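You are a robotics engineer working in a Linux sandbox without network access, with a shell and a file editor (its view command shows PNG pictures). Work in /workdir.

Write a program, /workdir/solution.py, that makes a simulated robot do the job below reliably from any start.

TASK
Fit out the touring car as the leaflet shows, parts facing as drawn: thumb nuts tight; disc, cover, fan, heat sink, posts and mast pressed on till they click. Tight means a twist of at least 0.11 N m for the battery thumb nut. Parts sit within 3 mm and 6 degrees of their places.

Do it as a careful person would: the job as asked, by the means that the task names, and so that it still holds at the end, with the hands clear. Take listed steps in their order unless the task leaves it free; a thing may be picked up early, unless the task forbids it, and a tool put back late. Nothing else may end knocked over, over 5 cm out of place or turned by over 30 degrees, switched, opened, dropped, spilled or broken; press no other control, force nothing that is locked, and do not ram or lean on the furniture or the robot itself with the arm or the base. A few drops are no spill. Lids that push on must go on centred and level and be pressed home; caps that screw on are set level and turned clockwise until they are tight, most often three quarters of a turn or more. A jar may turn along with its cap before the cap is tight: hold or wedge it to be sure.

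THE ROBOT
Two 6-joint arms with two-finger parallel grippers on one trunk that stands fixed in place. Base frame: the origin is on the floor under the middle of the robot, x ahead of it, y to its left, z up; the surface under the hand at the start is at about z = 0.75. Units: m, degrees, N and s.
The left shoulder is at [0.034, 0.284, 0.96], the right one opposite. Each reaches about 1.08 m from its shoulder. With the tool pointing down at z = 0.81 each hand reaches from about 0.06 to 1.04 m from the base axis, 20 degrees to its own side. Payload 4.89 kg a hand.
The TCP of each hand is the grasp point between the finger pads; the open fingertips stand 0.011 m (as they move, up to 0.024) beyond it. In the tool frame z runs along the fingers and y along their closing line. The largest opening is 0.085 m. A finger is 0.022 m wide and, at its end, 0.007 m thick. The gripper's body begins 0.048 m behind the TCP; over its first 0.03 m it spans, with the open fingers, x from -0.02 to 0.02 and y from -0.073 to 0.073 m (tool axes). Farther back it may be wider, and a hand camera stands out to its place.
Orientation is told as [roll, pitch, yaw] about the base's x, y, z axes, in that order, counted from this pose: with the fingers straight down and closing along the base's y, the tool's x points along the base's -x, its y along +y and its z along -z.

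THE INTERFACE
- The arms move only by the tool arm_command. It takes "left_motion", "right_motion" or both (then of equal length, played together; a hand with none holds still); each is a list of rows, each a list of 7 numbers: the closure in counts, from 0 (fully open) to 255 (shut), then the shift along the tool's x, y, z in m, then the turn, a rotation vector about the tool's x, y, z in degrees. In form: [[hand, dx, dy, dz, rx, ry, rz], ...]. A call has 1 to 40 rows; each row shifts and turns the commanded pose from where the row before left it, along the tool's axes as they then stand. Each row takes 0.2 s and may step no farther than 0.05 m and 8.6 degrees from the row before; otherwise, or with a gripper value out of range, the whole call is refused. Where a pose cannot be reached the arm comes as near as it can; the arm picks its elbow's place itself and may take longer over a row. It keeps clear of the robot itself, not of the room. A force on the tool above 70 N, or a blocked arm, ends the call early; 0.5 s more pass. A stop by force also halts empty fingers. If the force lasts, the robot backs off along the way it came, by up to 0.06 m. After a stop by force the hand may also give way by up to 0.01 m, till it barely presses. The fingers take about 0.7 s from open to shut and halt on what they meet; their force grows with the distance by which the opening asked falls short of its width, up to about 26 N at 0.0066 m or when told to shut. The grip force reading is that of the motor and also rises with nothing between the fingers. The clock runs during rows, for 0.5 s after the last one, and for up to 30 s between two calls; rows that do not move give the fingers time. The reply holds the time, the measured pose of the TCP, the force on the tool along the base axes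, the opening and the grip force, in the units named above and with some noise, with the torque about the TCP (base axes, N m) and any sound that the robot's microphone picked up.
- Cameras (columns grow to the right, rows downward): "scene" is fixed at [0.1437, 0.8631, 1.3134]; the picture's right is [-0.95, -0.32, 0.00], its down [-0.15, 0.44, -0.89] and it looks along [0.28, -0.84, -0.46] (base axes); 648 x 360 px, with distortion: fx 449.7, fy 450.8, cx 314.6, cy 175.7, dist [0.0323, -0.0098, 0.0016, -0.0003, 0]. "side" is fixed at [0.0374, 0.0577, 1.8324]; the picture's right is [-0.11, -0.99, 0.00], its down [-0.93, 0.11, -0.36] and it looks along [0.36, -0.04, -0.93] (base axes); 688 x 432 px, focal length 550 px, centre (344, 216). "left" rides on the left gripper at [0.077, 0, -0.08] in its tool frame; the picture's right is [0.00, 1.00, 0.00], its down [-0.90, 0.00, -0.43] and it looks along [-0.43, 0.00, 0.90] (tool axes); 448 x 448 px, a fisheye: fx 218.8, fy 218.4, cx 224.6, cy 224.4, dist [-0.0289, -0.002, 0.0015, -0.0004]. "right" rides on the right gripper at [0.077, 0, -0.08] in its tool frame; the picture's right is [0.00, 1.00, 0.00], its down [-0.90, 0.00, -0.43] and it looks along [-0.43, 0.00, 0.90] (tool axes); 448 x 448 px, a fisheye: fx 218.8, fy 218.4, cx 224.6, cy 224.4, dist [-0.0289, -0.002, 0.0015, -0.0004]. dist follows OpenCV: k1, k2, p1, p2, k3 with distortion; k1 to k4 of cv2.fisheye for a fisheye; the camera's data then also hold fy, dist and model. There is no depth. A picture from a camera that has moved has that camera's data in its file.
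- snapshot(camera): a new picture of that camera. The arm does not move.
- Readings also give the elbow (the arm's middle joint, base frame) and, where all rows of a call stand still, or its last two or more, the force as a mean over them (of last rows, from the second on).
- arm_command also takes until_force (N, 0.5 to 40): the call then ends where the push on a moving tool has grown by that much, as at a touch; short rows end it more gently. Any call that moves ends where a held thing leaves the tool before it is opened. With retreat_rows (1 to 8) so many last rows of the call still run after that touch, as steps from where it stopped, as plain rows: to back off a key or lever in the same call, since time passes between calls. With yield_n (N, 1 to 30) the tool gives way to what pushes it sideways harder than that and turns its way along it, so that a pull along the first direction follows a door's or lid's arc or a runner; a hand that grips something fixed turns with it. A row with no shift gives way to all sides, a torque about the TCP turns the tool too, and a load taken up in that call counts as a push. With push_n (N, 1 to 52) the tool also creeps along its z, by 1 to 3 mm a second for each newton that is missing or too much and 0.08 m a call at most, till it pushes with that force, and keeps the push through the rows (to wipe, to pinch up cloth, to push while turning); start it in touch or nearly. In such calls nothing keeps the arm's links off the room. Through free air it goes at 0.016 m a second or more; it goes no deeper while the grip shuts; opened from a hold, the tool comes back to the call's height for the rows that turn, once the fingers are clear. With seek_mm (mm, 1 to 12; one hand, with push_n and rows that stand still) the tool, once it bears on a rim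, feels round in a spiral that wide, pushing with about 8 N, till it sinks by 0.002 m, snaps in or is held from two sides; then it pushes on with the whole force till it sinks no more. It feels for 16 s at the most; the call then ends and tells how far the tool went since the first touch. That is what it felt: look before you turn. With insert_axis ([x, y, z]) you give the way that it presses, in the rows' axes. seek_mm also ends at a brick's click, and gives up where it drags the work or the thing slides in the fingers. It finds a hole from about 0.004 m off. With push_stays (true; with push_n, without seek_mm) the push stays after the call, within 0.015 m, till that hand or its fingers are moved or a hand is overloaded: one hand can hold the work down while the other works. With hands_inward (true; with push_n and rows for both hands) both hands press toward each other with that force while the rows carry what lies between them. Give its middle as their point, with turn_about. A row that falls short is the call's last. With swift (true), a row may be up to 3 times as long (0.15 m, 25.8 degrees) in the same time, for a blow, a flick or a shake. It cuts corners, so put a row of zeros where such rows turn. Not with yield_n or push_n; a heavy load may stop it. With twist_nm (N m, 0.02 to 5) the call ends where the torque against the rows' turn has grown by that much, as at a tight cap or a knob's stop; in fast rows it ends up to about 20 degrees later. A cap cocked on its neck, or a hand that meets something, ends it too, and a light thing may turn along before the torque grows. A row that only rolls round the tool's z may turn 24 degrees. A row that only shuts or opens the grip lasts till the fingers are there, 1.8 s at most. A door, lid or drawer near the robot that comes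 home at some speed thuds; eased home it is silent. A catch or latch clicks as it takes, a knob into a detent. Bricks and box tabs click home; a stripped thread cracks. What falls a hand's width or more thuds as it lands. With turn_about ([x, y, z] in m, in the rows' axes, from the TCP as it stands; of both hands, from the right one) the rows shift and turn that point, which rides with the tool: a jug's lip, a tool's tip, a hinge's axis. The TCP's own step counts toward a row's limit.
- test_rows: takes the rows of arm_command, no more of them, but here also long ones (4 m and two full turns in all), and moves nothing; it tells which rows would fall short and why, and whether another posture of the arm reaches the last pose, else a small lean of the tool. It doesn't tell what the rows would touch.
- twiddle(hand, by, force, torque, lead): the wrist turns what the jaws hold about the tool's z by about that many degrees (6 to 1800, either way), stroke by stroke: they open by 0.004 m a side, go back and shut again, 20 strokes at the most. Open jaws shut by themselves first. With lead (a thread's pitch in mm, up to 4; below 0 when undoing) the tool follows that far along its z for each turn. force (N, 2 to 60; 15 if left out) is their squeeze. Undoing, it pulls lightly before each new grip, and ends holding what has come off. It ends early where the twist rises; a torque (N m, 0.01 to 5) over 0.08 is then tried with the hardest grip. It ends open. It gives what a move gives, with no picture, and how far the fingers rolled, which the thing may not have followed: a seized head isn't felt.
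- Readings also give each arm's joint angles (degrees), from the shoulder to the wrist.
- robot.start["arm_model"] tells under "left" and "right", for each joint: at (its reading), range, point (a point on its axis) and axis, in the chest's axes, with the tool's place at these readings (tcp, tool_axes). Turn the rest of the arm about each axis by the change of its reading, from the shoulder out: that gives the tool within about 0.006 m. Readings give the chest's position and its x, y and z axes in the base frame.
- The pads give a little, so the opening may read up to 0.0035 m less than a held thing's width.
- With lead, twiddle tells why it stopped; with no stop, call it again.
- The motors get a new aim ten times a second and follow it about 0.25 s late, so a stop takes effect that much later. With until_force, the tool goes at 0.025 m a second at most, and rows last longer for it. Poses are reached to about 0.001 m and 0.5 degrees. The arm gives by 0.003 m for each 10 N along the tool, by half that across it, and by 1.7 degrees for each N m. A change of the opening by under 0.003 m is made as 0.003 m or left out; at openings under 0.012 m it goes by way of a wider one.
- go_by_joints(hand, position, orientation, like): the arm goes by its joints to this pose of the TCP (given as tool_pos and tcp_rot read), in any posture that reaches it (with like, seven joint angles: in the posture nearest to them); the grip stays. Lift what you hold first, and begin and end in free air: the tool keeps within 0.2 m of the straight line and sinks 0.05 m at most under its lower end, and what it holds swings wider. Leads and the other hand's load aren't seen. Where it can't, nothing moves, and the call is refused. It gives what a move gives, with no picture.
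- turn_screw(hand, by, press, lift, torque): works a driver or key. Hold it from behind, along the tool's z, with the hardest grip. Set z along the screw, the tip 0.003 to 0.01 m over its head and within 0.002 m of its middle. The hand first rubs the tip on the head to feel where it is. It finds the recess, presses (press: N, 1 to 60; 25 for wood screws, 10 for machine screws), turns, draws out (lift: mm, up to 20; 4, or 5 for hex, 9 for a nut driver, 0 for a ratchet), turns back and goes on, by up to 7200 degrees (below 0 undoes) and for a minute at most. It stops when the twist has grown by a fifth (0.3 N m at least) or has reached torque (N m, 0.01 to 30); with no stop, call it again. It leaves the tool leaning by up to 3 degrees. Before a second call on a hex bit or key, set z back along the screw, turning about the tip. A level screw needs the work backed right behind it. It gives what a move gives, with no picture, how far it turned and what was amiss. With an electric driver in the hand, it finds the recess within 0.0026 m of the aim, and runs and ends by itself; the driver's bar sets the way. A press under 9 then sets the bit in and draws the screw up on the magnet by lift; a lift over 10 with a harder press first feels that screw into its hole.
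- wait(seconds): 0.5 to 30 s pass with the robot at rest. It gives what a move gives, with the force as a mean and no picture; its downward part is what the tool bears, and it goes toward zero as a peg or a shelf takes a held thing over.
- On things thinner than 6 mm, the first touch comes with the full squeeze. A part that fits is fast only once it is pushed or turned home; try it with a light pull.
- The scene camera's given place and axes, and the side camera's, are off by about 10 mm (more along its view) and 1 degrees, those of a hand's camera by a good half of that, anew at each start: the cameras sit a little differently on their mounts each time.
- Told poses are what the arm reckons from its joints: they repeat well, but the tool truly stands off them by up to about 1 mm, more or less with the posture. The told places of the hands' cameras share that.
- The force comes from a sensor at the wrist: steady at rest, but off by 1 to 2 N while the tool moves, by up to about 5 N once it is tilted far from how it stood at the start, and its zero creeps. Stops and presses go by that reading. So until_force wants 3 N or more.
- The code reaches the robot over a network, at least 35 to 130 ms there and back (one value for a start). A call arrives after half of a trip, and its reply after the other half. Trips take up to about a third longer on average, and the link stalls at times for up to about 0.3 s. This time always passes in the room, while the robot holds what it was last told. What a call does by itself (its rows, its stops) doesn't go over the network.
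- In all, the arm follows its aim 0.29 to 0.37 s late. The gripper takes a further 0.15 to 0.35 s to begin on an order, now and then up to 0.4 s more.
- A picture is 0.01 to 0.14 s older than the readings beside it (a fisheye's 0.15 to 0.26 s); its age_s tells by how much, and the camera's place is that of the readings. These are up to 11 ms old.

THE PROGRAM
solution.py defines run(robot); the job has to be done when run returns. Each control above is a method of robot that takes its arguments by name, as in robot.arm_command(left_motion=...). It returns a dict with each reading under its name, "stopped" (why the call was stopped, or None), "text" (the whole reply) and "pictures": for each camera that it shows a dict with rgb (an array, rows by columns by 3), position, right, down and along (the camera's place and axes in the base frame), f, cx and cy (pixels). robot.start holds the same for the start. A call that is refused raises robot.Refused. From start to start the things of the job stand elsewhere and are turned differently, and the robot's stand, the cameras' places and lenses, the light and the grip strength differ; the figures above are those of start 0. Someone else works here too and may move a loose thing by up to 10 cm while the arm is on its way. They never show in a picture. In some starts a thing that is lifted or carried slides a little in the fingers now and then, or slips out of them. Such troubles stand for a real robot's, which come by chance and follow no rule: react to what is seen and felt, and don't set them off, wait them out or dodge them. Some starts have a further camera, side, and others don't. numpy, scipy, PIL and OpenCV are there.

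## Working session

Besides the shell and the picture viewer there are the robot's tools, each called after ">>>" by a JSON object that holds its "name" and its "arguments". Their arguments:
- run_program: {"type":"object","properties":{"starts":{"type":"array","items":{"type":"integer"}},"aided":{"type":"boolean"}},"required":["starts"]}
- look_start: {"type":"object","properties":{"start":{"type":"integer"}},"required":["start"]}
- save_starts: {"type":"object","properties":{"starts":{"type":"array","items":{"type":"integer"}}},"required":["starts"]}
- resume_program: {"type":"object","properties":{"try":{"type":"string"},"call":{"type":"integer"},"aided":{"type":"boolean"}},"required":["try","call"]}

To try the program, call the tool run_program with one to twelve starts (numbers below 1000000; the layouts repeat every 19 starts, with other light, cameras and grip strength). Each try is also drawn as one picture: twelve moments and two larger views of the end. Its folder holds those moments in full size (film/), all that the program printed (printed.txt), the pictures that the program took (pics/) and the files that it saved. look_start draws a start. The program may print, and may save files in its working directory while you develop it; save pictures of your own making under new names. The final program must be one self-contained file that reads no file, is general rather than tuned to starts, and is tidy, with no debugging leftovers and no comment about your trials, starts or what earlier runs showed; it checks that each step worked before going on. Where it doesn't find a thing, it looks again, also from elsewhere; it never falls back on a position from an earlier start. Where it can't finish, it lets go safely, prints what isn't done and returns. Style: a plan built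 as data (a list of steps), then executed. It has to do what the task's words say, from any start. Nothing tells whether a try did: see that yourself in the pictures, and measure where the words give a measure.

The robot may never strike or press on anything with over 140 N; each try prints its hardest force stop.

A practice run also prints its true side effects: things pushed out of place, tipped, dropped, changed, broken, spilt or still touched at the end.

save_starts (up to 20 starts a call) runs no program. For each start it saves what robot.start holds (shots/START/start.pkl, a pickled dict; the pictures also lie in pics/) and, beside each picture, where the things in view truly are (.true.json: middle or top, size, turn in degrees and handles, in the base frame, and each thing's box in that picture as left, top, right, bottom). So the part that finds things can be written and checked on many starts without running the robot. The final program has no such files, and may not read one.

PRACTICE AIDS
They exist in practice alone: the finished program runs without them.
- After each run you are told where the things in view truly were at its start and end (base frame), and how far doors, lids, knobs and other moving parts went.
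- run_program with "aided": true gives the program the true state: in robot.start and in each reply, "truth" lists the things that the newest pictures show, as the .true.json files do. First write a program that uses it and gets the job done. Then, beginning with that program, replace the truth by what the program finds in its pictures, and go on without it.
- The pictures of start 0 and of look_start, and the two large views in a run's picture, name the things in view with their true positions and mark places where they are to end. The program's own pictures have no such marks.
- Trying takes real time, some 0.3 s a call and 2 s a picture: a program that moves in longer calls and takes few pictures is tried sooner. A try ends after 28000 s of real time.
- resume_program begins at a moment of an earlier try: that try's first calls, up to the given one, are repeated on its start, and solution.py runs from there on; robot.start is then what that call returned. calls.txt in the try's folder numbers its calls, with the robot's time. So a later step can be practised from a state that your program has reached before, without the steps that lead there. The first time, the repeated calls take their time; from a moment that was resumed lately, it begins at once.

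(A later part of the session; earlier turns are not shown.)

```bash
    def back_off(self, distance=28):
        tool = self.arm.tool @ shift(z=-distance)
        self.arm.follow([tool, tool, raised(tool, 30)], 8)

    def take(self, grip):
        """Grip the part and lift it; tell whether it came, which one that has clicked home does not."""
        arm, part = self.arm, self.part
        tool = part.pose @ grip.hold
        depth = fingertip(grip.width) - moved(inverse(grip.hold), part.kind.solid.corners)[:, 2].min()
        self.reach(tool, max(grip.opening, 12.5), min(depth, 40) + 12)
        left = arm.feel(tool, force=6)
        if left > 3:
            self.back_off()
            raise Trouble("the fingers met something on their way to it")
        arm.set_opening(0)
        note(f"  took: left {left:.1f} width {arm.opening:.1f}/{grip.width:.1f} {arm.read('contact_force')}")
        if not self.holds(grip):
            arm.set_opening(max(grip.opening, 12.5))
            self.back_off()
            raise Trouble("the fingers did not close on it")
        x, _, z, _, angle, _ = twist_between(tool, arm.tool)
        grip.hold = grip.hold @ shift(x, 0, z) @ turn(Y, angle)
        out, home = self.planner.way_out(part), self.step.is_home(part.pose)
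        if arm.feel(out, force=5 if home else 14) > 6:
            arm.set_opening(max(grip.opening, 12.5))
            self.back_off()
            self.fast = self.on_car = home
            if home:
                return False
            raise Trouble("it did not come free")
        self.fast = False
        return True

    def carry(self, grip, pose):
        """Bring the held part to a pose in free air."""
        arm, load = self.arm, (self.part, grip.hold)
        arm.follow([raised(arm.tool, 25)], 12)
        arm.follow(self.planner.route(pose @ grip.hold, load))
        if not self.holds(grip):
            raise Trouble("it slipped out of the fingers")

    def set_down(self, grip, pose, opening):
        self.carry(grip, raised(pose, 25))
        left = self.arm.feel(pose @ grip.hold, force=3)
        note(f"  down: left {left:.1f}")
        self.part.pose = self.arm.tool @ inverse(grip.hold)
        self.arm.set_opening(max(opening, 12.5))
        self.back_off()

    def check_hold(self, grip):
        """See how the part sits in the fingers, and whether it can still be seated so."""
        arm, part, things = self.arm, self.part, self.cell.scene.things(self.part)
        view = arm.picture()
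        KEEP("hand", Part(part.kind, arm.tool @ inverse(grip.hold)), [view])
        hold = Finder(part.kind, [Evidence(view, things)], things).in_fingers(view.tool, grip.hold)
        if hold is not grip.hold:
            grip.hold, tool = hold, grip.goal @ hold
            cloud = self.cell.scene.cloud(tool[:3, 3], part)
            if self.planner.joints(tool) is None or headroom(tool, cloud, hand_blocks(grip.width, grip.release), 0) < -1:
                raise Trouble("it slid in the fingers")

    def insert(self, grip):
        """Lower the held part into its seat by touch, and press it till it clicks if it is to."""
        arm, step, joint = self.arm, self.step, self.step.joint
        seat, snaps = placed(grip.goal, step.place), arm.snaps
        early = grip.goal[2, 3] - step.place[2] - joint.resting

        def height():
            return (arm.tool @ inverse(grip.hold))[2, 3] - step.place[2]

        def is_in():
            note(f"  at {(arm.tool @ inverse(grip.hold))[:3, 3] - step.place}")
            return arm.snaps > snaps or height() < joint.highest + early

        self.carry(grip, raised(seat, step.entry + 28))
        for reach in (3, 5):
            self.check_hold(grip)
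            arm.feel(raised(seat, step.entry + 4) @ grip.hold)
            arm.feel(raised(grip.goal, -0.5 if early else -2) @ grip.hold, stride=2)
            if not is_in():
                arm.push(joint.force, seek_mm=reach)
            if is_in():
                break
            arm.feel(raised(arm.tool, step.entry + 28 - height()), force=12)
            if not self.holds(grip):
                raise Trouble("it slipped out of the fingers")
        else:
            raise Trouble("it did not go in")
        if joint is CLICKED and not early and arm.snaps == snaps:
            arm.push(joint.force + 3)
        self.fast = arm.snaps > snaps
        if early and not self.fast and height() < early - 2:
            arm.feel(raised(arm.tool, early - height()))
        self.part.pose = raised(seat, 0 if self.fast else joint.resting)
        self.on_car = self.just_seated = True
        arm.set_opening(max(grip.release, 12.5))
        self.back_off()

    def press(self):
        """Press the part home with the shut fingertips."""
        arm, step, part, snaps = self.arm, self.step, self.part, self.arm.snaps
        tools = presses(self.planner, part, max(step.misfit(part.pose)[1], 0) + 1)
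        if not tools:
            raise Trouble("there is no room to press on it")
        self.reach(tools[0], 0, 10)
        if arm.feel(raised(tools[0], -step.early - 4), stride=2) > 1.5:
            arm.push(CLICK_FORCE if step.joint is CLICKED else 6)
        note(f"  pressed {(arm.tool - tools[0])[:3, 3]}")
        self.fast |= arm.snaps > snaps
        part.pose = placed(part.pose, step.place)
        self.back_off(12)

    def screw(self):
        """Turn a nut that sits on its stud till it is tight."""
        arm, step, part = self.arm, self.step, self.part
        tip = np.array([*step.place[:2], max(part.place[2], step.place[2]) - 3 + fingertip(16)])
        tools = [hand_pose(tip, spin) for spin in range(0, 360, 15)]
        postures = [(tool, self.planner.joints(tool)) for tool in tools]
        tool, _ = min(((tool, angles) for tool, angles in postures if angles is not None),
                      key=lambda posture: abs(posture[1][-1] + 80))
        self.reach(tool, 24, 20)
        if arm.feel(tool) < 3:
            for _ in range(4):
                stopped = arm.twiddle(1080, NUT_TORQUE, NUT_PITCH)
                note(f"  twiddled {(arm.tool - tool)[:3, 3]} {stopped}")
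                if stopped or arm.tool[2, 3] - fingertip(16) < step.place[2] - 5.5:
                    self.fast = "torque asked for" in str(stopped)
                    break
        part.pose = placed(part.pose, step.place)
        arm.set_opening(24)
        self.back_off()

    def drag(self):
        """Slide the part into the open under the shut fingertips, or leave it to the other arm."""
        arm, part = self.arm, self.part
        try:
            tool, offset = plan_drag(self.planner, part)
        except Trouble:
            self.other_arm = self.planner.other if self.planner.other in self.cell.sighted else None
            raise
        note(f"  drag {offset} slant {slant(tool[:3, 2]):.0f}")
        self.reach(tool, 0, 10)
        if arm.feel(raised(tool, -4), force=3, stride=2) > 1:
            arm.push(5, [shift(*offset) @ arm.tool])
            part.pose = shift(*offset) @ part.pose
        self.back_off(12)

    def get_clear(self):
        """Let go and lift the hand off the work."""
        arm = self.arm
        if arm:
            with suppress(Trouble):
                if arm.counts == counts_for(0) and arm.opening > 1:
                    arm.feel(raised(arm.tool, -150), force=3)
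                    arm.set_opening(min(arm.opening + 6, WIDE_OPEN))
                    self.back_off()
                arm.feel(raised(arm.tool, max(120 - arm.tool[2, 3], 5)), force=15)


def run(robot):
    scene = Scene([Part(step.kind) for step in PLAN])
    cell, to_do = Cell(robot, scene), list(PLAN)
    try:
        cell.get_bearings()
        note("missing", [part.kind.name for part in scene.parts if part.pose is None])
        for step in PLAN:
            if any(other.kind in step.after for other in to_do):
                continue
            note(step.kind.name)
            part = min((part for part in scene.parts if part.kind is step.kind and not part.fitted),
                       key=lambda part: np.inf if part.pose is None else length(part.place - step.place))
            with suppress(Trouble):
                Fitter(cell, step, part).fit()
                part.fitted = True
                to_do.remove(step)
    except Trouble as trouble:
        print(trouble)
    for arm in cell.arms:
        with suppress(Trouble):
            cell.park(arm)
    for step in to_do:
        print(f"not done: the {step.kind.name} at x = {step.place[0]}, y = {step.place[1]} mm on the car")
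    if not to_do:
        print("all parts are fitted")
E
cat > tmp/grip.py <<'E'
from fake import *
import lib; lib.note=lambda *a:None
def setup(r):
    R=FakeRobot(r); D=pickle.load(open(f'runs/008_start{r}/views.pkl','rb'))
    if os.path.exists(f'runs/010_start{r}'):
        V=pickle.load(open(f'runs/010_start{r}/views.pkl','rb')); L=pickle.load(open(f'tmp/loc{r}.pkl','rb'))
        parts=[Part(KINDS[V['views'][i]['tag'][0]],L[i][0]) for i in L]; lf=V['leaflet']
    else:
        F=pickle.load(open(f'tmp/found{r}.pkl','rb')); parts=[Part(KINDS[i],p) for i,p in F['parts']]; lf=F['leaflet']
    for p in parts:
        p.pose=squared(p.kind,p.pose)
        if p.kind is MOTOR: p.pose=p.pose@turn(Y,{2:-105,9:85,12:155,14:112}.get(r,0)-signed_angle(Z,p.pose[:3,2],p.pose[:3,1]))
    c=Cell(R,Scene(parts,lf))
    for a in c.arms: a.base,a.mount=D['arms'][a.side if r!=3 else 'left']
    return c
def gs(p,g): return f"c{g.cost:.1f} {slant((p.pose@g.hold)[:3,2]):.0f}/{slant((g.goal@g.hold)[:3,2]):.0f} w{g.width:.0f}+{g.opening-g.width:.0f}/{g.release-g.width:.0f}"
def seat_of(st): return OnSeat(st.kind,st.seat,st.joint.resting+np.linspace(0,st.early,3 if st.early else 1))
if __name__=='__main__':
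  for r in map(int,sys.argv[1:]):
    c=setup(r); out=[]; t0=time.time(); moves=0
    for st in PLAN:
        k=st.kind; P=[p for p in c.scene.parts if p.kind is k and not p.fitted]
        if not P: continue
        p=min(P,key=lambda p:length(p.place-st.place)); t=time.time(); s=f"{k.name[:4]}({tilt_of(k,p.pose):.0f})"
        for n in range(6):
            pl=c.planners[c.nearest_arm(p.place)]
            g=plan_move(pl,p,seat_of(st),n); moves+=1
            if g and g.seats: s+=' '+gs(p,g)+(f' e{g.goal[2,3]-st.place[2]:.0f}' if g.goal[2,3]-st.place[2]>.1 else ''); break
            if not g:
                try: T,o=plan_drag(pl,p); s+=f' drag{o.round()} s{slant(T[:3,2]):.0f}'; p.pose=shift(*o)@p.pose; continue
                except Trouble: s+=f' NONE {p.place.round()}'; break
            s+=f' >{gs(p,g)}({tilt_of(k,g.goal):.0f})'; p.pose=g.goal
            if 1<tilt_of(k,g.goal)<55 and k is not MOTOR: p.pose=shift(*g.goal[:2,3])@turn(Z,20)
            p.pose=raised(p.pose,-moved(p.pose,k.solid.corners)[:,2].min())
            if k is not MOTOR: p.pose=squared(k,p.pose)
        if n or g is None or g.cost>4.5: out.append(s+(f' {time.time()-t:.0f}s' if time.time()-t>5 else ''))
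        p.pose=st.seat; p.fitted=True
    print(r,f'{time.time()-t0:.0f}s {moves}m',' | '.join(out),flush=True)
E
./all2 tmp/grip.py "7 16 12" "9 17 18"
```

```text
7 43s 26m spee(1) >c1.2 16/15 w34+10/10(0) c0.7 0/0 w32+10/10 | tran(88) >c4.3 13/45 w17+10/10(30) c1.2 0/0 w24+10/10 | post(88) >c28.6 2/0 w13+10/10(90) c6.0 45/45 w13+7/10 e4 7s | post(92) >c28.8 2/0 w13+10/10(90) c6.0 45/45 w13+7/10 e4 6s | post(89) >c30.0 1/0 w46+10/10(90) c10.3 30/60 w13+7/4 e4 6s | post(89) >c6.3 59/30 w13+7/4(0) c0.7 0/0 w7+10/10 6s
16 37s 23m spee(88) >c3.1 43/30 w34+10/10(15) c0.7 0/0 w32+10/10 | cove(1) drag[ 17. -10.   0.] s25 c6.4 15/15 w29+4/7 | tran(2) >c0.5 2/0 w17+10/10(0) c1.2 0/0 w24+10/10 | bump(1) c4.9 1/0 w27+7/7 e4 | post(89) c8.0 29/60 w13+4/7 e4 | post(87) c5.7 57/30 w13+4/10 e4 | post(89) c7.5 29/60 w13+4/7 e4 | post(90) c8.4 30/60 w13+4/4 e4
12 47s 27m moto(155) >c16.4 5/60 w60+10/10(90) >c7.3 0/60 w60+10/10(30) c1.5 30/0 w60+10/10 | rece(1) >c0.9 15/15 w30+10/10(0) c0.7 0/0 w22+10/10 | serv(88) >c2.1 28/60 w40+10/10(0) c0.1 0/0 w20+10/10 | fan(89) >c3.9 14/60 w25+10/10(15) c0.8 0/0 w25+10/10 | bump(123) >c11.3 36/45 w3+7/10(45) c0.5 0/0 w7+10/10 | thum(3) c4.7 33/30 w16+4/10 e5 | post(89) c6.4 44/45 w13+7/10 e4 5s | post(90) c6.0 45/45 w13+7/10 e4 | post(89) >c28.6 1/0 w13+10/10(90) c9.5 45/45 w13+7/7 e4 8s | post(89) c5.7 59/30 w7+7/10
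9 38s 27m moto(85) >c3.7 55/30 w60+10/10(0) c0.9 0/0 w60+10/10 | spee(89) >c4.2 14/45 w34+10/10(30) c0.7 0/0 w32+10/10 | foam(90) >c29.5 0/0 w18+10/10(90) >c28.9 0/0 w18+10/10(90) >c28.9 0/0 w18+10/10(90) >c28.9 0/0 w18+10/10(90) >c28.9 0/0 w18+10/10(90) >c28.9 0/0 w18+10/10(90) 7s | post(89) c6.4 44/45 w13+7/10 e4 | post(89) c7.7 44/45 w13+7/4 e4
17 42s 25m rece(0) >c0.4 0/0 w30+10/10(0) c0.7 0/0 w22+10/10 | serv(92) >c34.0 2/0 w40+7/10(90) >c2.3 45/45 w40+10/10(0) c0.2 0/0 w20+10/10 | cove(1) drag[ 10. -17.   0.] s0 c2.9 16/15 w29+10/10 | thum(88) >c5.1 2/60 w16+10/10(30) c0.8 0/0 w16+10/10 e5 6s | post(88) c6.0 43/45 w13+7/10 e4 | post(89) c6.4 44/45 w13+7/10 e4 | post(90) c5.7 60/30 w7+7/10 | post(93) c6.3 64/30 w13+7/7 e4 5s
18 27s 22m serv(97) >c29.1 7/0 w40+10/10(90) >c3.1 30/45 w40+10/10(15) c0.1 0/0 w20+10/10 | disc(86) c7.6 26/60 w20+4/4 | foam(0) c8.2 0/0 w36+4/10 e5 | post(88) c5.6 43/45 w13+7/10 e4 | post(89) c5.5 44/45 w13+7/10 e4
```

```bash
cd /workdir && wc -l src/*.py dev/*.py && ls tmp | head -80
```

```text
   216 src/10_geometry.py
   271 src/20_models.py
   186 src/30_vision.py
   137 src/35_colour.py
   160 src/40_arm.py
   287 src/45_search.py
   236 src/50_planning.py
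   278 src/52_grips.py
    74 src/55_calibration.py
   145 src/60_cell.py
   355 src/70_skills.py
    28 dev/base0.py
    58 dev/base1.py
    50 dev/calib_sift.py
    18 dev/camlib.py
    20 dev/data.py
    20 dev/fake.py
    17 dev/lg.py
  2345 dev/lib.py
    84 dev/tools.py
    32 dev/x_base.py
    21 dev/x_close.py
    22 dev/x_probe.py
     6 dev/x_survey.py
    61 dev/x_try.py
  5127 total
a.png
a.txt
b.png
b.txt
bench.pkl
car.pkl
col.pkl
col.py
find.py
fit1.py
fit2.py
fit3.py
fit4.py
fit5.py
fit6.py
fitpaint.py
found0.pkl
found1.pkl
found12.pkl
found14.pkl
found16.pkl
found17.pkl
found18.pkl
found2.pkl
found3.pkl
found5.pkl
found7.pkl
found9.pkl
grip.py
hm.py
leaf.py
loc.py
loc1.pkl
loc12.pkl
loc14.pkl
loc16.pkl
loc17.pkl
loc18.pkl
loc3.pkl
loc5.pkl
loc7.pkl
loc9.pkl
lost.py
mkpal.py
mos.py
o.png
over.py
paints.txt
pal0.pkl
pal1.pkl
pal12.pkl
pal14.pkl
pal16.pkl
pal17.pkl
pal18.pkl
pal2.pkl
pal3.pkl
pal5.pkl
pal7.pkl
pal9.pkl
plane.py
room.py
s0_left.png
s0_right.png
s0_scene.png
s0_side.png
samples.pkl
samples.py
showc.py
showf.py
sides0.png
sides1.png
sides2.png
t.py
t1.py
unwrap.py
why.py
```

```bash
cd /workdir && cat src/00*.py src/10_geometry.py src/20_models.py
```

```text
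"""Fit out the touring car as its leaflet shows.

Every part, the car and the hand are modelled as unions of convex prisms. The hand cameras find
the models in the room, a planner picks grips that clear the surroundings, and each part is
seated by touch and then checked by eye. Lengths are in millimetres, angles in degrees and poses
are 4 x 4 matrices.
"""
from contextlib import suppress
from dataclasses import dataclass, field
from functools import cached_property, lru_cache
from itertools import product

import cv2
import numpy as np
from scipy.ndimage import gaussian_filter
from scipy.spatial.transform import Rotation

cv2.setNumThreads(1)

# ---------------------------------------------------------------------------------------------
# Poses and solids
# ---------------------------------------------------------------------------------------------

X, Y, Z = np.eye(3)
SAME = np.eye(4)


def pose_of(rotation, position):
    pose = np.eye(4)
    pose[:3, :3], pose[:3, 3] = rotation, position
    return pose


def shift(x=0.0, y=0.0, z=0.0):
    return pose_of(np.eye(3), (x, y, z))


def turn(axis, degrees=1.0):
    return pose_of(cv2.Rodrigues(np.radians(degrees) * np.asarray(axis, float))[0], 0)


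def inverse(pose):
    return pose_of(pose[:3, :3].T, -pose[:3, 3] @ pose[:3, :3])


def moved(pose, points):
    return points @ pose[:3, :3].T + pose[:3, 3]


def placed(pose, position):
    return pose_of(pose[:3, :3], position)


def rotation_vector(pose):
    return Rotation.from_matrix(pose[:3, :3]).as_rotvec(degrees=True)


def angle_between(a, b):
    cosine = ((a[:3, :3] * b[:3, :3]).sum() - 1) / 2
    return float(np.degrees(np.arccos(np.clip(cosine, -1, 1))))


def length(vectors):
    return np.sqrt(np.einsum("...i,...i->...", vectors, vectors))


def unit(vectors):
    return vectors / (length(vectors)[..., None] + 1e-12)


def spread(count):
    """The middles of so many equal pieces of the range from 0 to 1."""
    count = max(1, int(round(count)))
    return (np.arange(count) + 0.5) / count


@dataclass
class Prism:
    """A convex, anticlockwise outline drawn out along the z axis of a frame."""
    paint: str
    outline: np.ndarray
    span: tuple
    frame: np.ndarray

    @cached_property
    def corners(self):
        rings = [np.c_[self.outline, np.full(len(self.outline), z)] for z in self.span]
        return moved(self.frame, np.array(rings))

    @cached_property
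    def normals(self):
        sides = unit(np.roll(self.outline, -1, 0) - self.outline)
        local = np.vstack([np.c_[sides[:, 1], -sides[:, 0], 0 * sides[:, 0]], -Z, Z])
        return local @ self.frame[:3, :3].T

    @cached_property
    def offsets(self):
        low, high = self.corners
        return (self.normals * np.vstack([low, low[0], high[0]])).sum(1)

    def edges(self):
        """Each edge as its two ends and the normals of its two faces."""
        (low, high), normals, count = self.corners, self.normals, len(self.outline)
        for i in range(count):
            yield low[i], high[i], normals[i], normals[(i - 1) % count]
            yield low[i], low[(i + 1) % count], normals[i], normals[-2]
            yield high[i], high[(i + 1) % count], normals[i], normals[-1]

    def skin(self, step):
        """Points on the faces about a step apart, as rows of place, normal and area."""
        (low, high), rows = self.corners, []
        rise = high[0] - low[0]
        for a, b, normal in zip(low, np.roll(low, -1, 0), self.normals):
            shares = list(product(spread(length(b - a) / step), spread(length(rise) / step)))
            area = length(b - a) * length(rise) / len(shares)
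            rows += [[*(a + u * (b - a) + v * rise), *normal, area] for u, v in shares]
        least, size = self.outline.min(0), np.ptp(self.outline, axis=0)
        grid = least + size * np.array(list(product(*map(spread, size / step))))
        area = size.prod() / len(grid)
        for z, normal in zip(self.span, self.normals[-2:]):
            points = moved(self.frame, np.c_[grid, np.full(len(grid), z)])
            inside = (points @ self.normals[:-2].T <= self.offsets[:-2] + 1e-6).all(1)
            rows += [[*point, *normal, area] for point in points[inside]]
        return np.array(rows)


def extent(size):
    """A pair of bounds as it stands, or a size centred on zero."""
    return tuple(sorted(size)) if np.ndim(size) else (-size / 2, size / 2)


def slab(paint, outline, z, frame=SAME):
    return Prism(paint, np.array(outline, float), extent(z), frame)


def box(paint, x, y, z, frame=SAME):
    (x0, x1), (y0, y1) = extent(x), extent(y)
    return slab(paint, [(x0, y0), (x1, y0), (x1, y1), (x0, y1)], z, frame)


def arc(x, y, radius, start, end, count):
    angles = np.radians(start + (end - start) * spread(count))
    radius *= 1 + np.radians((end - start) / count) ** 2 / 12
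    return list(np.c_[x + radius * np.cos(angles), y + radius * np.sin(angles)])


def rod(paint, diameter, z, frame=SAME):
    return slab(paint, arc(0, 0, diameter / 2, 0, 360, 12 if diameter < 10 else 20), z, frame)


class Solid:
    """A union of prisms, with what is needed to draw it, fit it and keep clear of it."""

    def __init__(self, prisms, step=1.5):
        self.prisms, self.step = prisms, step
        self.normals = np.vstack([p.normals for p in prisms])
        self.offsets = np.concatenate([p.offsets for p in prisms])
        self.sizes = np.array([len(p.offsets) for p in prisms])
        self.paints = np.array([p.paint for p in prisms])
        corners = [p.corners.reshape(-1, 3) for p in prisms]
        self.middles = np.array([c.mean(0) for c in corners])
        self.radii = np.array([length(c - c.mean(0)).max() for c in corners])
        self.corners = np.vstack(corners)
        self.radius = length(self.corners).max()

    def clearance(self, points):
        """How far the points are outside the solid, at least; below zero inside."""
        gaps = points @ self.normals.T - self.offsets
        return np.maximum.reduceat(gaps, np.cumsum(self.sizes) - self.sizes, -1).min(-1)

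    def cast(self, origin, rays):
        """Where unit rays from one origin first meet the solid: distance, prism and normal."""
        count = len(rays)
        axis, towards = unit(rays.sum(0)), self.middles - origin
        cone = np.arccos(np.clip((rays @ axis).min(initial=1), -1, 1))
        widths = np.arcsin(np.minimum(self.radii / length(towards), 1))
        near = np.arccos(np.clip(unit(towards) @ axis, -1, 1)) < cone + widths
        near |= length(towards) < self.radii
        if not count or not near.any():
            return np.full(count, np.inf), np.zeros(count, int), np.zeros((count, 3))
        faces, sizes = np.repeat(near, self.sizes), self.sizes[near]
        normals, starts = self.normals[faces], np.cumsum(sizes) - sizes
        slopes = (normals @ rays.T + 1e-9).astype(np.float32)
        depths = (self.offsets[faces] - normals @ origin).astype(np.float32)[:, None] / slopes
        entries = np.where(slopes < 0, depths, -np.inf)
        enter = np.maximum.reduceat(entries, starts)
        leave = np.minimum.reduceat(np.where(slopes > 0, depths, np.inf), starts)
        enter[(enter > leave) | (enter < 0)] = np.inf
        distance = enter.min(0)
        return distance, np.flatnonzero(near)[enter.argmin(0)], normals[(entries == distance).argmax(0)]

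    @cached_property
    def edges(self):
        """Points on the edges, as rows of place, direction and the normals of both faces."""
        rows = np.array([[*(a + share * (b - a)), *unit(b - a), *first, *second]
                         for prism in self.prisms for a, b, first, second in prism.edges()
                         if length(b - a) > 0.6 for share in spread(length(b - a) / self.step)])
        return rows[self.outermost(rows[:, :3], -0.3)]

    def outermost(self, points, least):
        pieces = np.array_split(points, 1 + len(points) // 1000)
        return np.concatenate([self.clearance(piece) > least for piece in pieces])

    @lru_cache(maxsize=None)
    def skin(self, step):
        """The outer surface, as rows of place, normal and area, and the paint of each row."""
        pieces = [prism.skin(step) for prism in self.prisms]
        rows, paints = np.vstack(pieces), np.repeat(self.paints, [len(p) for p in pieces])
        outer = self.outermost(rows[:, :3] + 0.02 * rows[:, 3:6], 0) & (rows[:, 6] > 0.05 * step ** 2)
        return rows[outer], paints[outer]

    @cached_property
    def cloud(self):
        return np.vstack([self.edges[:, :3], self.skin(self.step)[0][:, :3]])


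# ---------------------------------------------------------------------------------------------
# The parts, each in a frame that is level and faces forward when the part is seated
# ---------------------------------------------------------------------------------------------

ALONG_X, ALONG_Y = turn(Y, 90), turn(X, -90)
TWO_WAYS = [SAME, turn(Z, 180)]
FOUR_WAYS = [turn(Z, angle) for angle in range(0, 360, 90)]
ANY_WAY = [turn(Z, angle) for angle in range(0, 360, 15)]
EITHER_FACE = [SAME, turn(X, 180)]


@dataclass
class Handle:
    """Two opposite patches for the pads, a width apart along the y axis of a frame."""
    frame: np.ndarray
    width: float
    size: tuple
    round: bool = False


def flats(x, y, z, axes="xyz"):
    """The handles of a box, closed on along the named axes."""
    bounds = np.array([extent(x), extent(y), extent(z)], float)
    sizes, centre = np.ptp(bounds, axis=1), shift(*bounds.mean(1))
    frames = {"x": (turn(Z, 90), [1, 0, 2]), "y": (SAME, [0, 1, 2]), "z": (turn(X, 90), [0, 2, 1])}
    return [Handle(centre @ frame, sizes[b], (sizes[a], sizes[c])) for frame, (a, b, c) in map(frames.get, axes)]


def rounds(diameter, z, frame=SAME):
    """The handles of a cylinder, closed on across its axis."""
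    low, high = extent(z)
    return [Handle(frame @ shift(z=(low + high) / 2) @ spin, diameter, (0, high - low), True)
            for spin in ANY_WAY[:12]]


def face(z):
    """The thin span of something printed on a face at this height."""
    return z, z + np.sign(z) * 0.05


def stadium(paint, width, span, z, frame=SAME):
    centre = (span - width) / 2
    return slab(paint, arc(0, centre, width / 2, 0, 180, 8) + arc(0, -centre, width / 2, 180, 360, 8), z, frame)


def rim(paint, x, y, wall, z, frame=SAME):
    """Four walls round an opening of x by y."""
    return ([box(paint, (side * x / 2, side * (x / 2 + wall)), y + 2 * wall, z, frame) for side in (1, -1)]
            + [box(paint, x, (side * y / 2, side * (y / 2 + wall)), z, frame) for side in (1, -1)])


@dataclass(eq=False)
class Kind:
    """A kind of part: its shape, the paints that give it away, the turns that keep its shape, and its handles."""
    name: str
    prisms: list
    marks: tuple
    turns: list
    handles: list
    lettering: tuple = ()

    @cached_property
    def solid(self):
        return Solid(self.prisms)

    @cached_property
    def axis(self):
        """The axis of a round part."""
        return unit(rotation_vector(self.turns[2])) if len(self.turns) >= len(ANY_WAY) else None

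    @property
    def fits(self):
        """The turns in which the part may be fitted: lettering round it has to face up."""
        return [SAME] if self.lettering else self.turns


MOTOR = Kind(
    "motor",
    [rod("ivory", 34.5, (17.5, 25), ALONG_Y), rod("steel", 36, (8.5, 17.5), ALONG_Y),
     rod("teal", 36, (-17.3, 8.5), ALONG_Y), rod("steel", 36, (-25, -17.3), ALONG_Y),
     rod("steel", 3, (-29.5, -25), ALONG_Y), rod("brass", 10.5, (-35, -29.5), ALONG_Y)],
    ("teal",), [turn(Y, angle) for angle in range(0, 360, 15)],
    rounds(36, (-25, 17), ALONG_Y) + flats(12, (-35, 25), 12, "y"), lettering=((-68, -60), (-51, -33), (-23, 71)))
CONTROLLER = Kind(
    "speed controller",
    [box("yellow", 34, 32, (-10.5, 4.3)), box("black", 32, 30.5, (4.3, 7.5))]
    + rim("black", 26.4, 26.4, 2.4, (7.5, 10.5)),
    ("yellow",), TWO_WAYS, flats(34, 32, (-10.5, 4.3), "xy") + flats(32, 30, 21, "z"))
RECEIVER = Kind(
    "receiver",
    [box("cream", 30, 22, 16), box("green", 25, 17.5, face(8))],
    ("green", "cream"), TWO_WAYS, flats(30, 22, 16))
SERVO = Kind(
    "servo",
    [box("black", 40, 20, (-20.5, -12.5)), box("ruby", 40, 20, (-12.5, 4.3)), box("black", 40, 20, (4.3, 12.3)),
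     rod("black", 15.5, (12.3, 15.3), shift(9.8)), rod("brass", 5, (15.3, 20.5), shift(9.8))],
    ("ruby",), [SAME], flats(40, 20, (-20.5, 12.3), "xy"))
HEAT_SINK = Kind(
    "heat sink",
    [box("purple", 37, 26, (-2, 8))]
    + [slab("purple", [(side * x, z) for x, z in [(5, -2), (13.5, -8), (18.5, -8), (18.5, -2)][::side]], 26,
            turn(X, 90)) for side in (1, -1)],
    ("purple",), TWO_WAYS, flats(37, 26, 16, "x") + flats(37, 26, (-2, 8), "y"))
FAN = Kind(
    "fan",
    [box("black", 25, 25, 11), rod("amber", 22, face(5.5)), rod("black", 9.6, face(5.55))],
    ("amber", "black"), FOUR_WAYS, flats(25, 25, 11))
COVER = Kind(
    "cover",
    [box("blue", 37, 29, (4, 6.5))] + rim("blue", 31.4, 23.4, 2.8, (-6.5, 4)),
    ("blue",), TWO_WAYS, flats(37, 29, 13))
DISC = Kind(
    "disc",
    [rod("white", 20, 9), rod("shade", 6, face(-4.5))],
    ("white",), ANY_WAY, rounds(20, 9) + flats(15, 15, 9, "z"))
FOAM = Kind(
    "foam bumper",
    [slab("foam", [(18, -25), (18, 25)] + arc(-5.6, 53.3, 12.6, 25, 180, 5) + arc(-5.6, -53.3, 12.6, 180, 335, 5),
          18)]
    + [rod("shade", 7, face(z), shift(-7.6, y)) for y in (30, -30) for z in (9, -9)],
    ("foam",), EITHER_FACE, flats(36, 50, 18, "xz"))
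TRANSPONDER = Kind(
    "transponder",
    [box("coral", 17, 24, 12), box("white", 14, 14, face(6))],
    ("coral",), TWO_WAYS, flats(17, 24, 12))
BATTERY = Kind(
    "battery",
    [box("black", 96, 47, 25), box("teal", 80, 38, face(12.5)), box("white", (3.8, 37.3), 31, face(12.55))],
    ("teal",), [SAME], flats(96, 47, 25, "yz"))
PLATE = Kind(
    "bumper plate",
    [stadium("orange", 18, 78, (-6, -3.2)), box("orange", 6.6, 27, (-3.2, 6))]
    + [rod("shade", 7.3, (-6.05, -3.15), shift(0, y)) for y in (30, -30)],
    ("orange",), TWO_WAYS,
    flats(6.6, 27, (-3.2, 6), "xy") + flats(18, 60, (-6, -3.2), "x")
    + flats(18, (15, 39), (-6, -3.2), "z") + flats(18, (-39, -15), (-6, -3.2), "z"))
STRAP = Kind(
    "strap",
    [stadium("red", 18, 138, (-6, -3.2), turn(Z, 90)), box("red", 55.5, 7, (-3.2, 6))]
    + [rod("shade", 5.5, (-6.05, -3.15), shift(x)) for x in (60, -60)],
    ("red",), TWO_WAYS,
    flats(55.5, 7, (-3.2, 6), "yx") + flats(120, 18, (-6, -3.2), "y")
    + flats((29, 55), 18, (-6, -3.2), "z") + flats((-55, -29), 18, (-6, -3.2), "z"))
MAST = Kind(
    "mast",
    [rod("black", 11.5, (-42.5, -27)), rod("green", 3, (-27, 35.5)), rod("black", 4.6, (35.5, 42.5))],
    ("green",), ANY_WAY, rounds(11.5, (-42.5, -27)) + rounds(4.6, (-27, 20)))
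NUT = Kind(
    "thumb nut",
    [rod("brass", 16, 11), rod("shade", 5, 11.1)],
    ("brass",), [spin @ flip for spin in ANY_WAY for flip in EITHER_FACE], rounds(16, 11) + flats(12, 12, 11, "z"))
POST = Kind(
    "post",
    [rod("white", 13, (-23, -8)), rod("white", 7, (-8, 23)), rod("white", 14, (10.3, 12.4)),
     rod("shade", 7.5, face(-23))],
    ("white",), ANY_WAY, rounds(13, (-23, -8)) + rounds(7, (12.4, 23)) + flats(8, 8, 46, "z"))


# ---------------------------------------------------------------------------------------------
# The car and its bench, in the car's frame: x forward, y left, z up from the board it stands on
# ---------------------------------------------------------------------------------------------

TABLE_TOP, DECK_TOP, WALL_X = -16.0, 29.0, -660.0
BOARD = (-399, 399), (-106, 202)
MAT = (-115, 335), (-276, 223)
TABLE = (-660, 660), (-600, 263)
BAYS = [(85, -36, 17, 24, 33), (0, -33, 96, 47, 36), (72, 36, 40, 20, 41), (21, 36, 30, 22, 36),
        (-25, 36, 34, 32, 35), (-73, 32, 36, 50, 40)]
BAY_PLAY, BAY_WALL = 1.4, 3.0


def car_prisms():
    prisms = [box("stand", 174, 126, (0, DECK_TOP)), box("stand", (-156, 190), 30, (0, 26)),
              box("stand", (170, 190), 66, (0, 26)),
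              box("dark", 200, 116, (26, DECK_TOP)), box("dark", (-156, 170), 46, (26, DECK_TOP)),
              box("dark", (167, 196), 102, (26, DECK_TOP)), box("dark", (-158, -139), 72, (72, 75.5)),
              rod("blue", 5, 220, shift(0, 3, 34.3) @ ALONG_X), rod("steel", 4.5, (DECK_TOP, 38.8), shift(-87, -49))]
    for x, y, long, wide, top in BAYS:
        prisms += rim("steel", long + BAY_PLAY, wide + BAY_PLAY, BAY_WALL, (DECK_TOP, top), shift(x, y))
    for side in (1, -1):
        prisms += [rod("steel", 6.4, (DECK_TOP, 60), shift(184, side * 30)),
                   rod("steel", 6.4, (75.5, 85.2), shift(-150, side * 28)),
                   rod("blue", 8.5, (DECK_TOP, 54), shift(side * 60, -33)),
                   rod("steel", 4.5, (54, 68), shift(side * 60, -33)),
                   box("dark", (side * 110, side * 145), 36, (DECK_TOP, 64)),
                   box("dark", (side * 134, side * 139), 76, (64, 89.3)),
                   box("dark", (side * 108, side * 146), 138, (26, 38)),
                   box("dark", (side * 120, side * 138), 138, (38, 67))]
        for end in (1, -1):
            prisms += [box("stand", (end * 99, end * 106), (side * 26, side * 44), (0, DECK_TOP)),
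                       rod("dark", 63, (side * 69, side * 93), shift(end * 128, 0, 50.3) @ ALONG_Y),
                       rod("dark", 15, 54, shift(end * 124, side * 42, 62) @ turn((side * 20, -end * 14, 0)))]
    return prisms


CAR = Solid(car_prisms(), step=2)
FIXTURES = Solid(rim("cream", 37.4, 51.4, BAY_WALL, (0, 6), shift(-254, -51))
                 + [rod("cream", 6, (0, 5), shift(x, y)) for x in (265, 345) for y in (123, 173)])
BIN = Solid([box("white", (420, 690), (-355, 11), (TABLE_TOP, 80)), box("teal", (445, 670), (-335, -10), (80, 110))],
            step=6)
LEAFLET = Solid([box("white", 420, (0, 297), (-3, 0), shift(z=1) @ turn(Z, 180) @ turn(X, 61)),
                 box("white", 420, (-194, -4), (-3, 0))], step=6)
BOARD_TOP = Solid([box("board", *BOARD, (-0.1, 0))], step=6)
BAY_TOPS = Solid(
    [box(paint, long + BAY_PLAY + grow, wide + BAY_PLAY + grow, (top - 0.1, top + lift), shift(x, y))
     for x, y, long, wide, top in BAYS for paint, grow, lift in (("steel", 2 * BAY_WALL, 0), ("dark", 0, 0.02))],
    step=3)
WHEELS = Solid([prism for prism in CAR.prisms if prism.corners[..., 2].max() > 62])


def within(points, bounds, margin=0.0):
    (x0, x1), (y0, y1) = bounds
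    x, y = points[..., 0], points[..., 1]
    return (x > x0 + margin) & (x < x1 - margin) & (y > y0 + margin) & (y < y1 - margin)


def ground(points):
    """The height of the board or the table under these points."""
    return np.where(within(points, BOARD), 0.0, TABLE_TOP)


# ---------------------------------------------------------------------------------------------
# The hand, in its tool frame
# ---------------------------------------------------------------------------------------------

WIDE_OPEN, PAD_WIDTH, PAD_LENGTH = 85.0, 22.0, 37.5


def counts_for(opening):
    return float(np.interp(opening, [0, 13.2, 28.2, 52.3, 85.1], [255, 215, 170, 100, 0]))


def fingertip(opening):
    """How far the fingertips stand beyond the grasp point at this opening."""
    return np.sqrt(57.5 ** 2 - (opening / 2 - 5.7) ** 2) - 33.2


def hand_blocks(narrow, wide):
    """The hand between two openings as blocks that run back from a front.

    Each row holds the bounds in x, the bounds in the distance from the middle along y, the front
    along z, and the room that the block needs beyond the usual margin.
    """
    inner, outer, tip = narrow / 2, wide / 2, fingertip(narrow)
    return np.array([(-11, 11, inner, outer + 7, tip, 0),
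                     (-7.5, 7.5, inner, outer + 13.6, tip - 4, 0),
                     (-18, 18, inner + 1, outer + 24, tip - 37, 0),
                     (-15, 15, inner + 1, outer + 34, tip - 44, 0),
                     (-15, 15, inner + 1, min(outer + 39, 74), tip - 55, 0.5),
                     (-20, 20, 0, max(outer + 33, 64), -48, 1.5),
                     (-40, 40, 0, 45, -78, 4),
                     (-52, 52, 0, 52, -135, 6),
                     (0, 100, 0, 22, -62, 5)])


@lru_cache(maxsize=None)
def finger_pads(opening):
    tip = fingertip(opening)
    outline = arc(6.2, tip - 4.5, 4.5, 0, 90, 4) + arc(-6.8, tip - 4.5, 4.5, 90, 180, 4)
    outline += [(-11.3, tip - PAD_LENGTH), (10.7, tip - PAD_LENGTH)]
    return Solid([slab("dark", outline, (side * (opening / 2 + 0.15), side * (opening / 2 + 6.8)), turn(X, 90))
                  for side in (1, -1)])


@lru_cache(maxsize=None)
def hand_solid(opening):
    """What of the hand can stand in its camera's way."""
    return Solid([box("dark", (x0 - 0.5, x1 + 0.5), (side * near, side * (far + 0.5)), (-110, front + 0.5))
                  for x0, x1, near, far, front, _ in hand_blocks(opening, opening)[:7] for side in (1, -1)])

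cat: 'src/00*.py': No such file or directory
```

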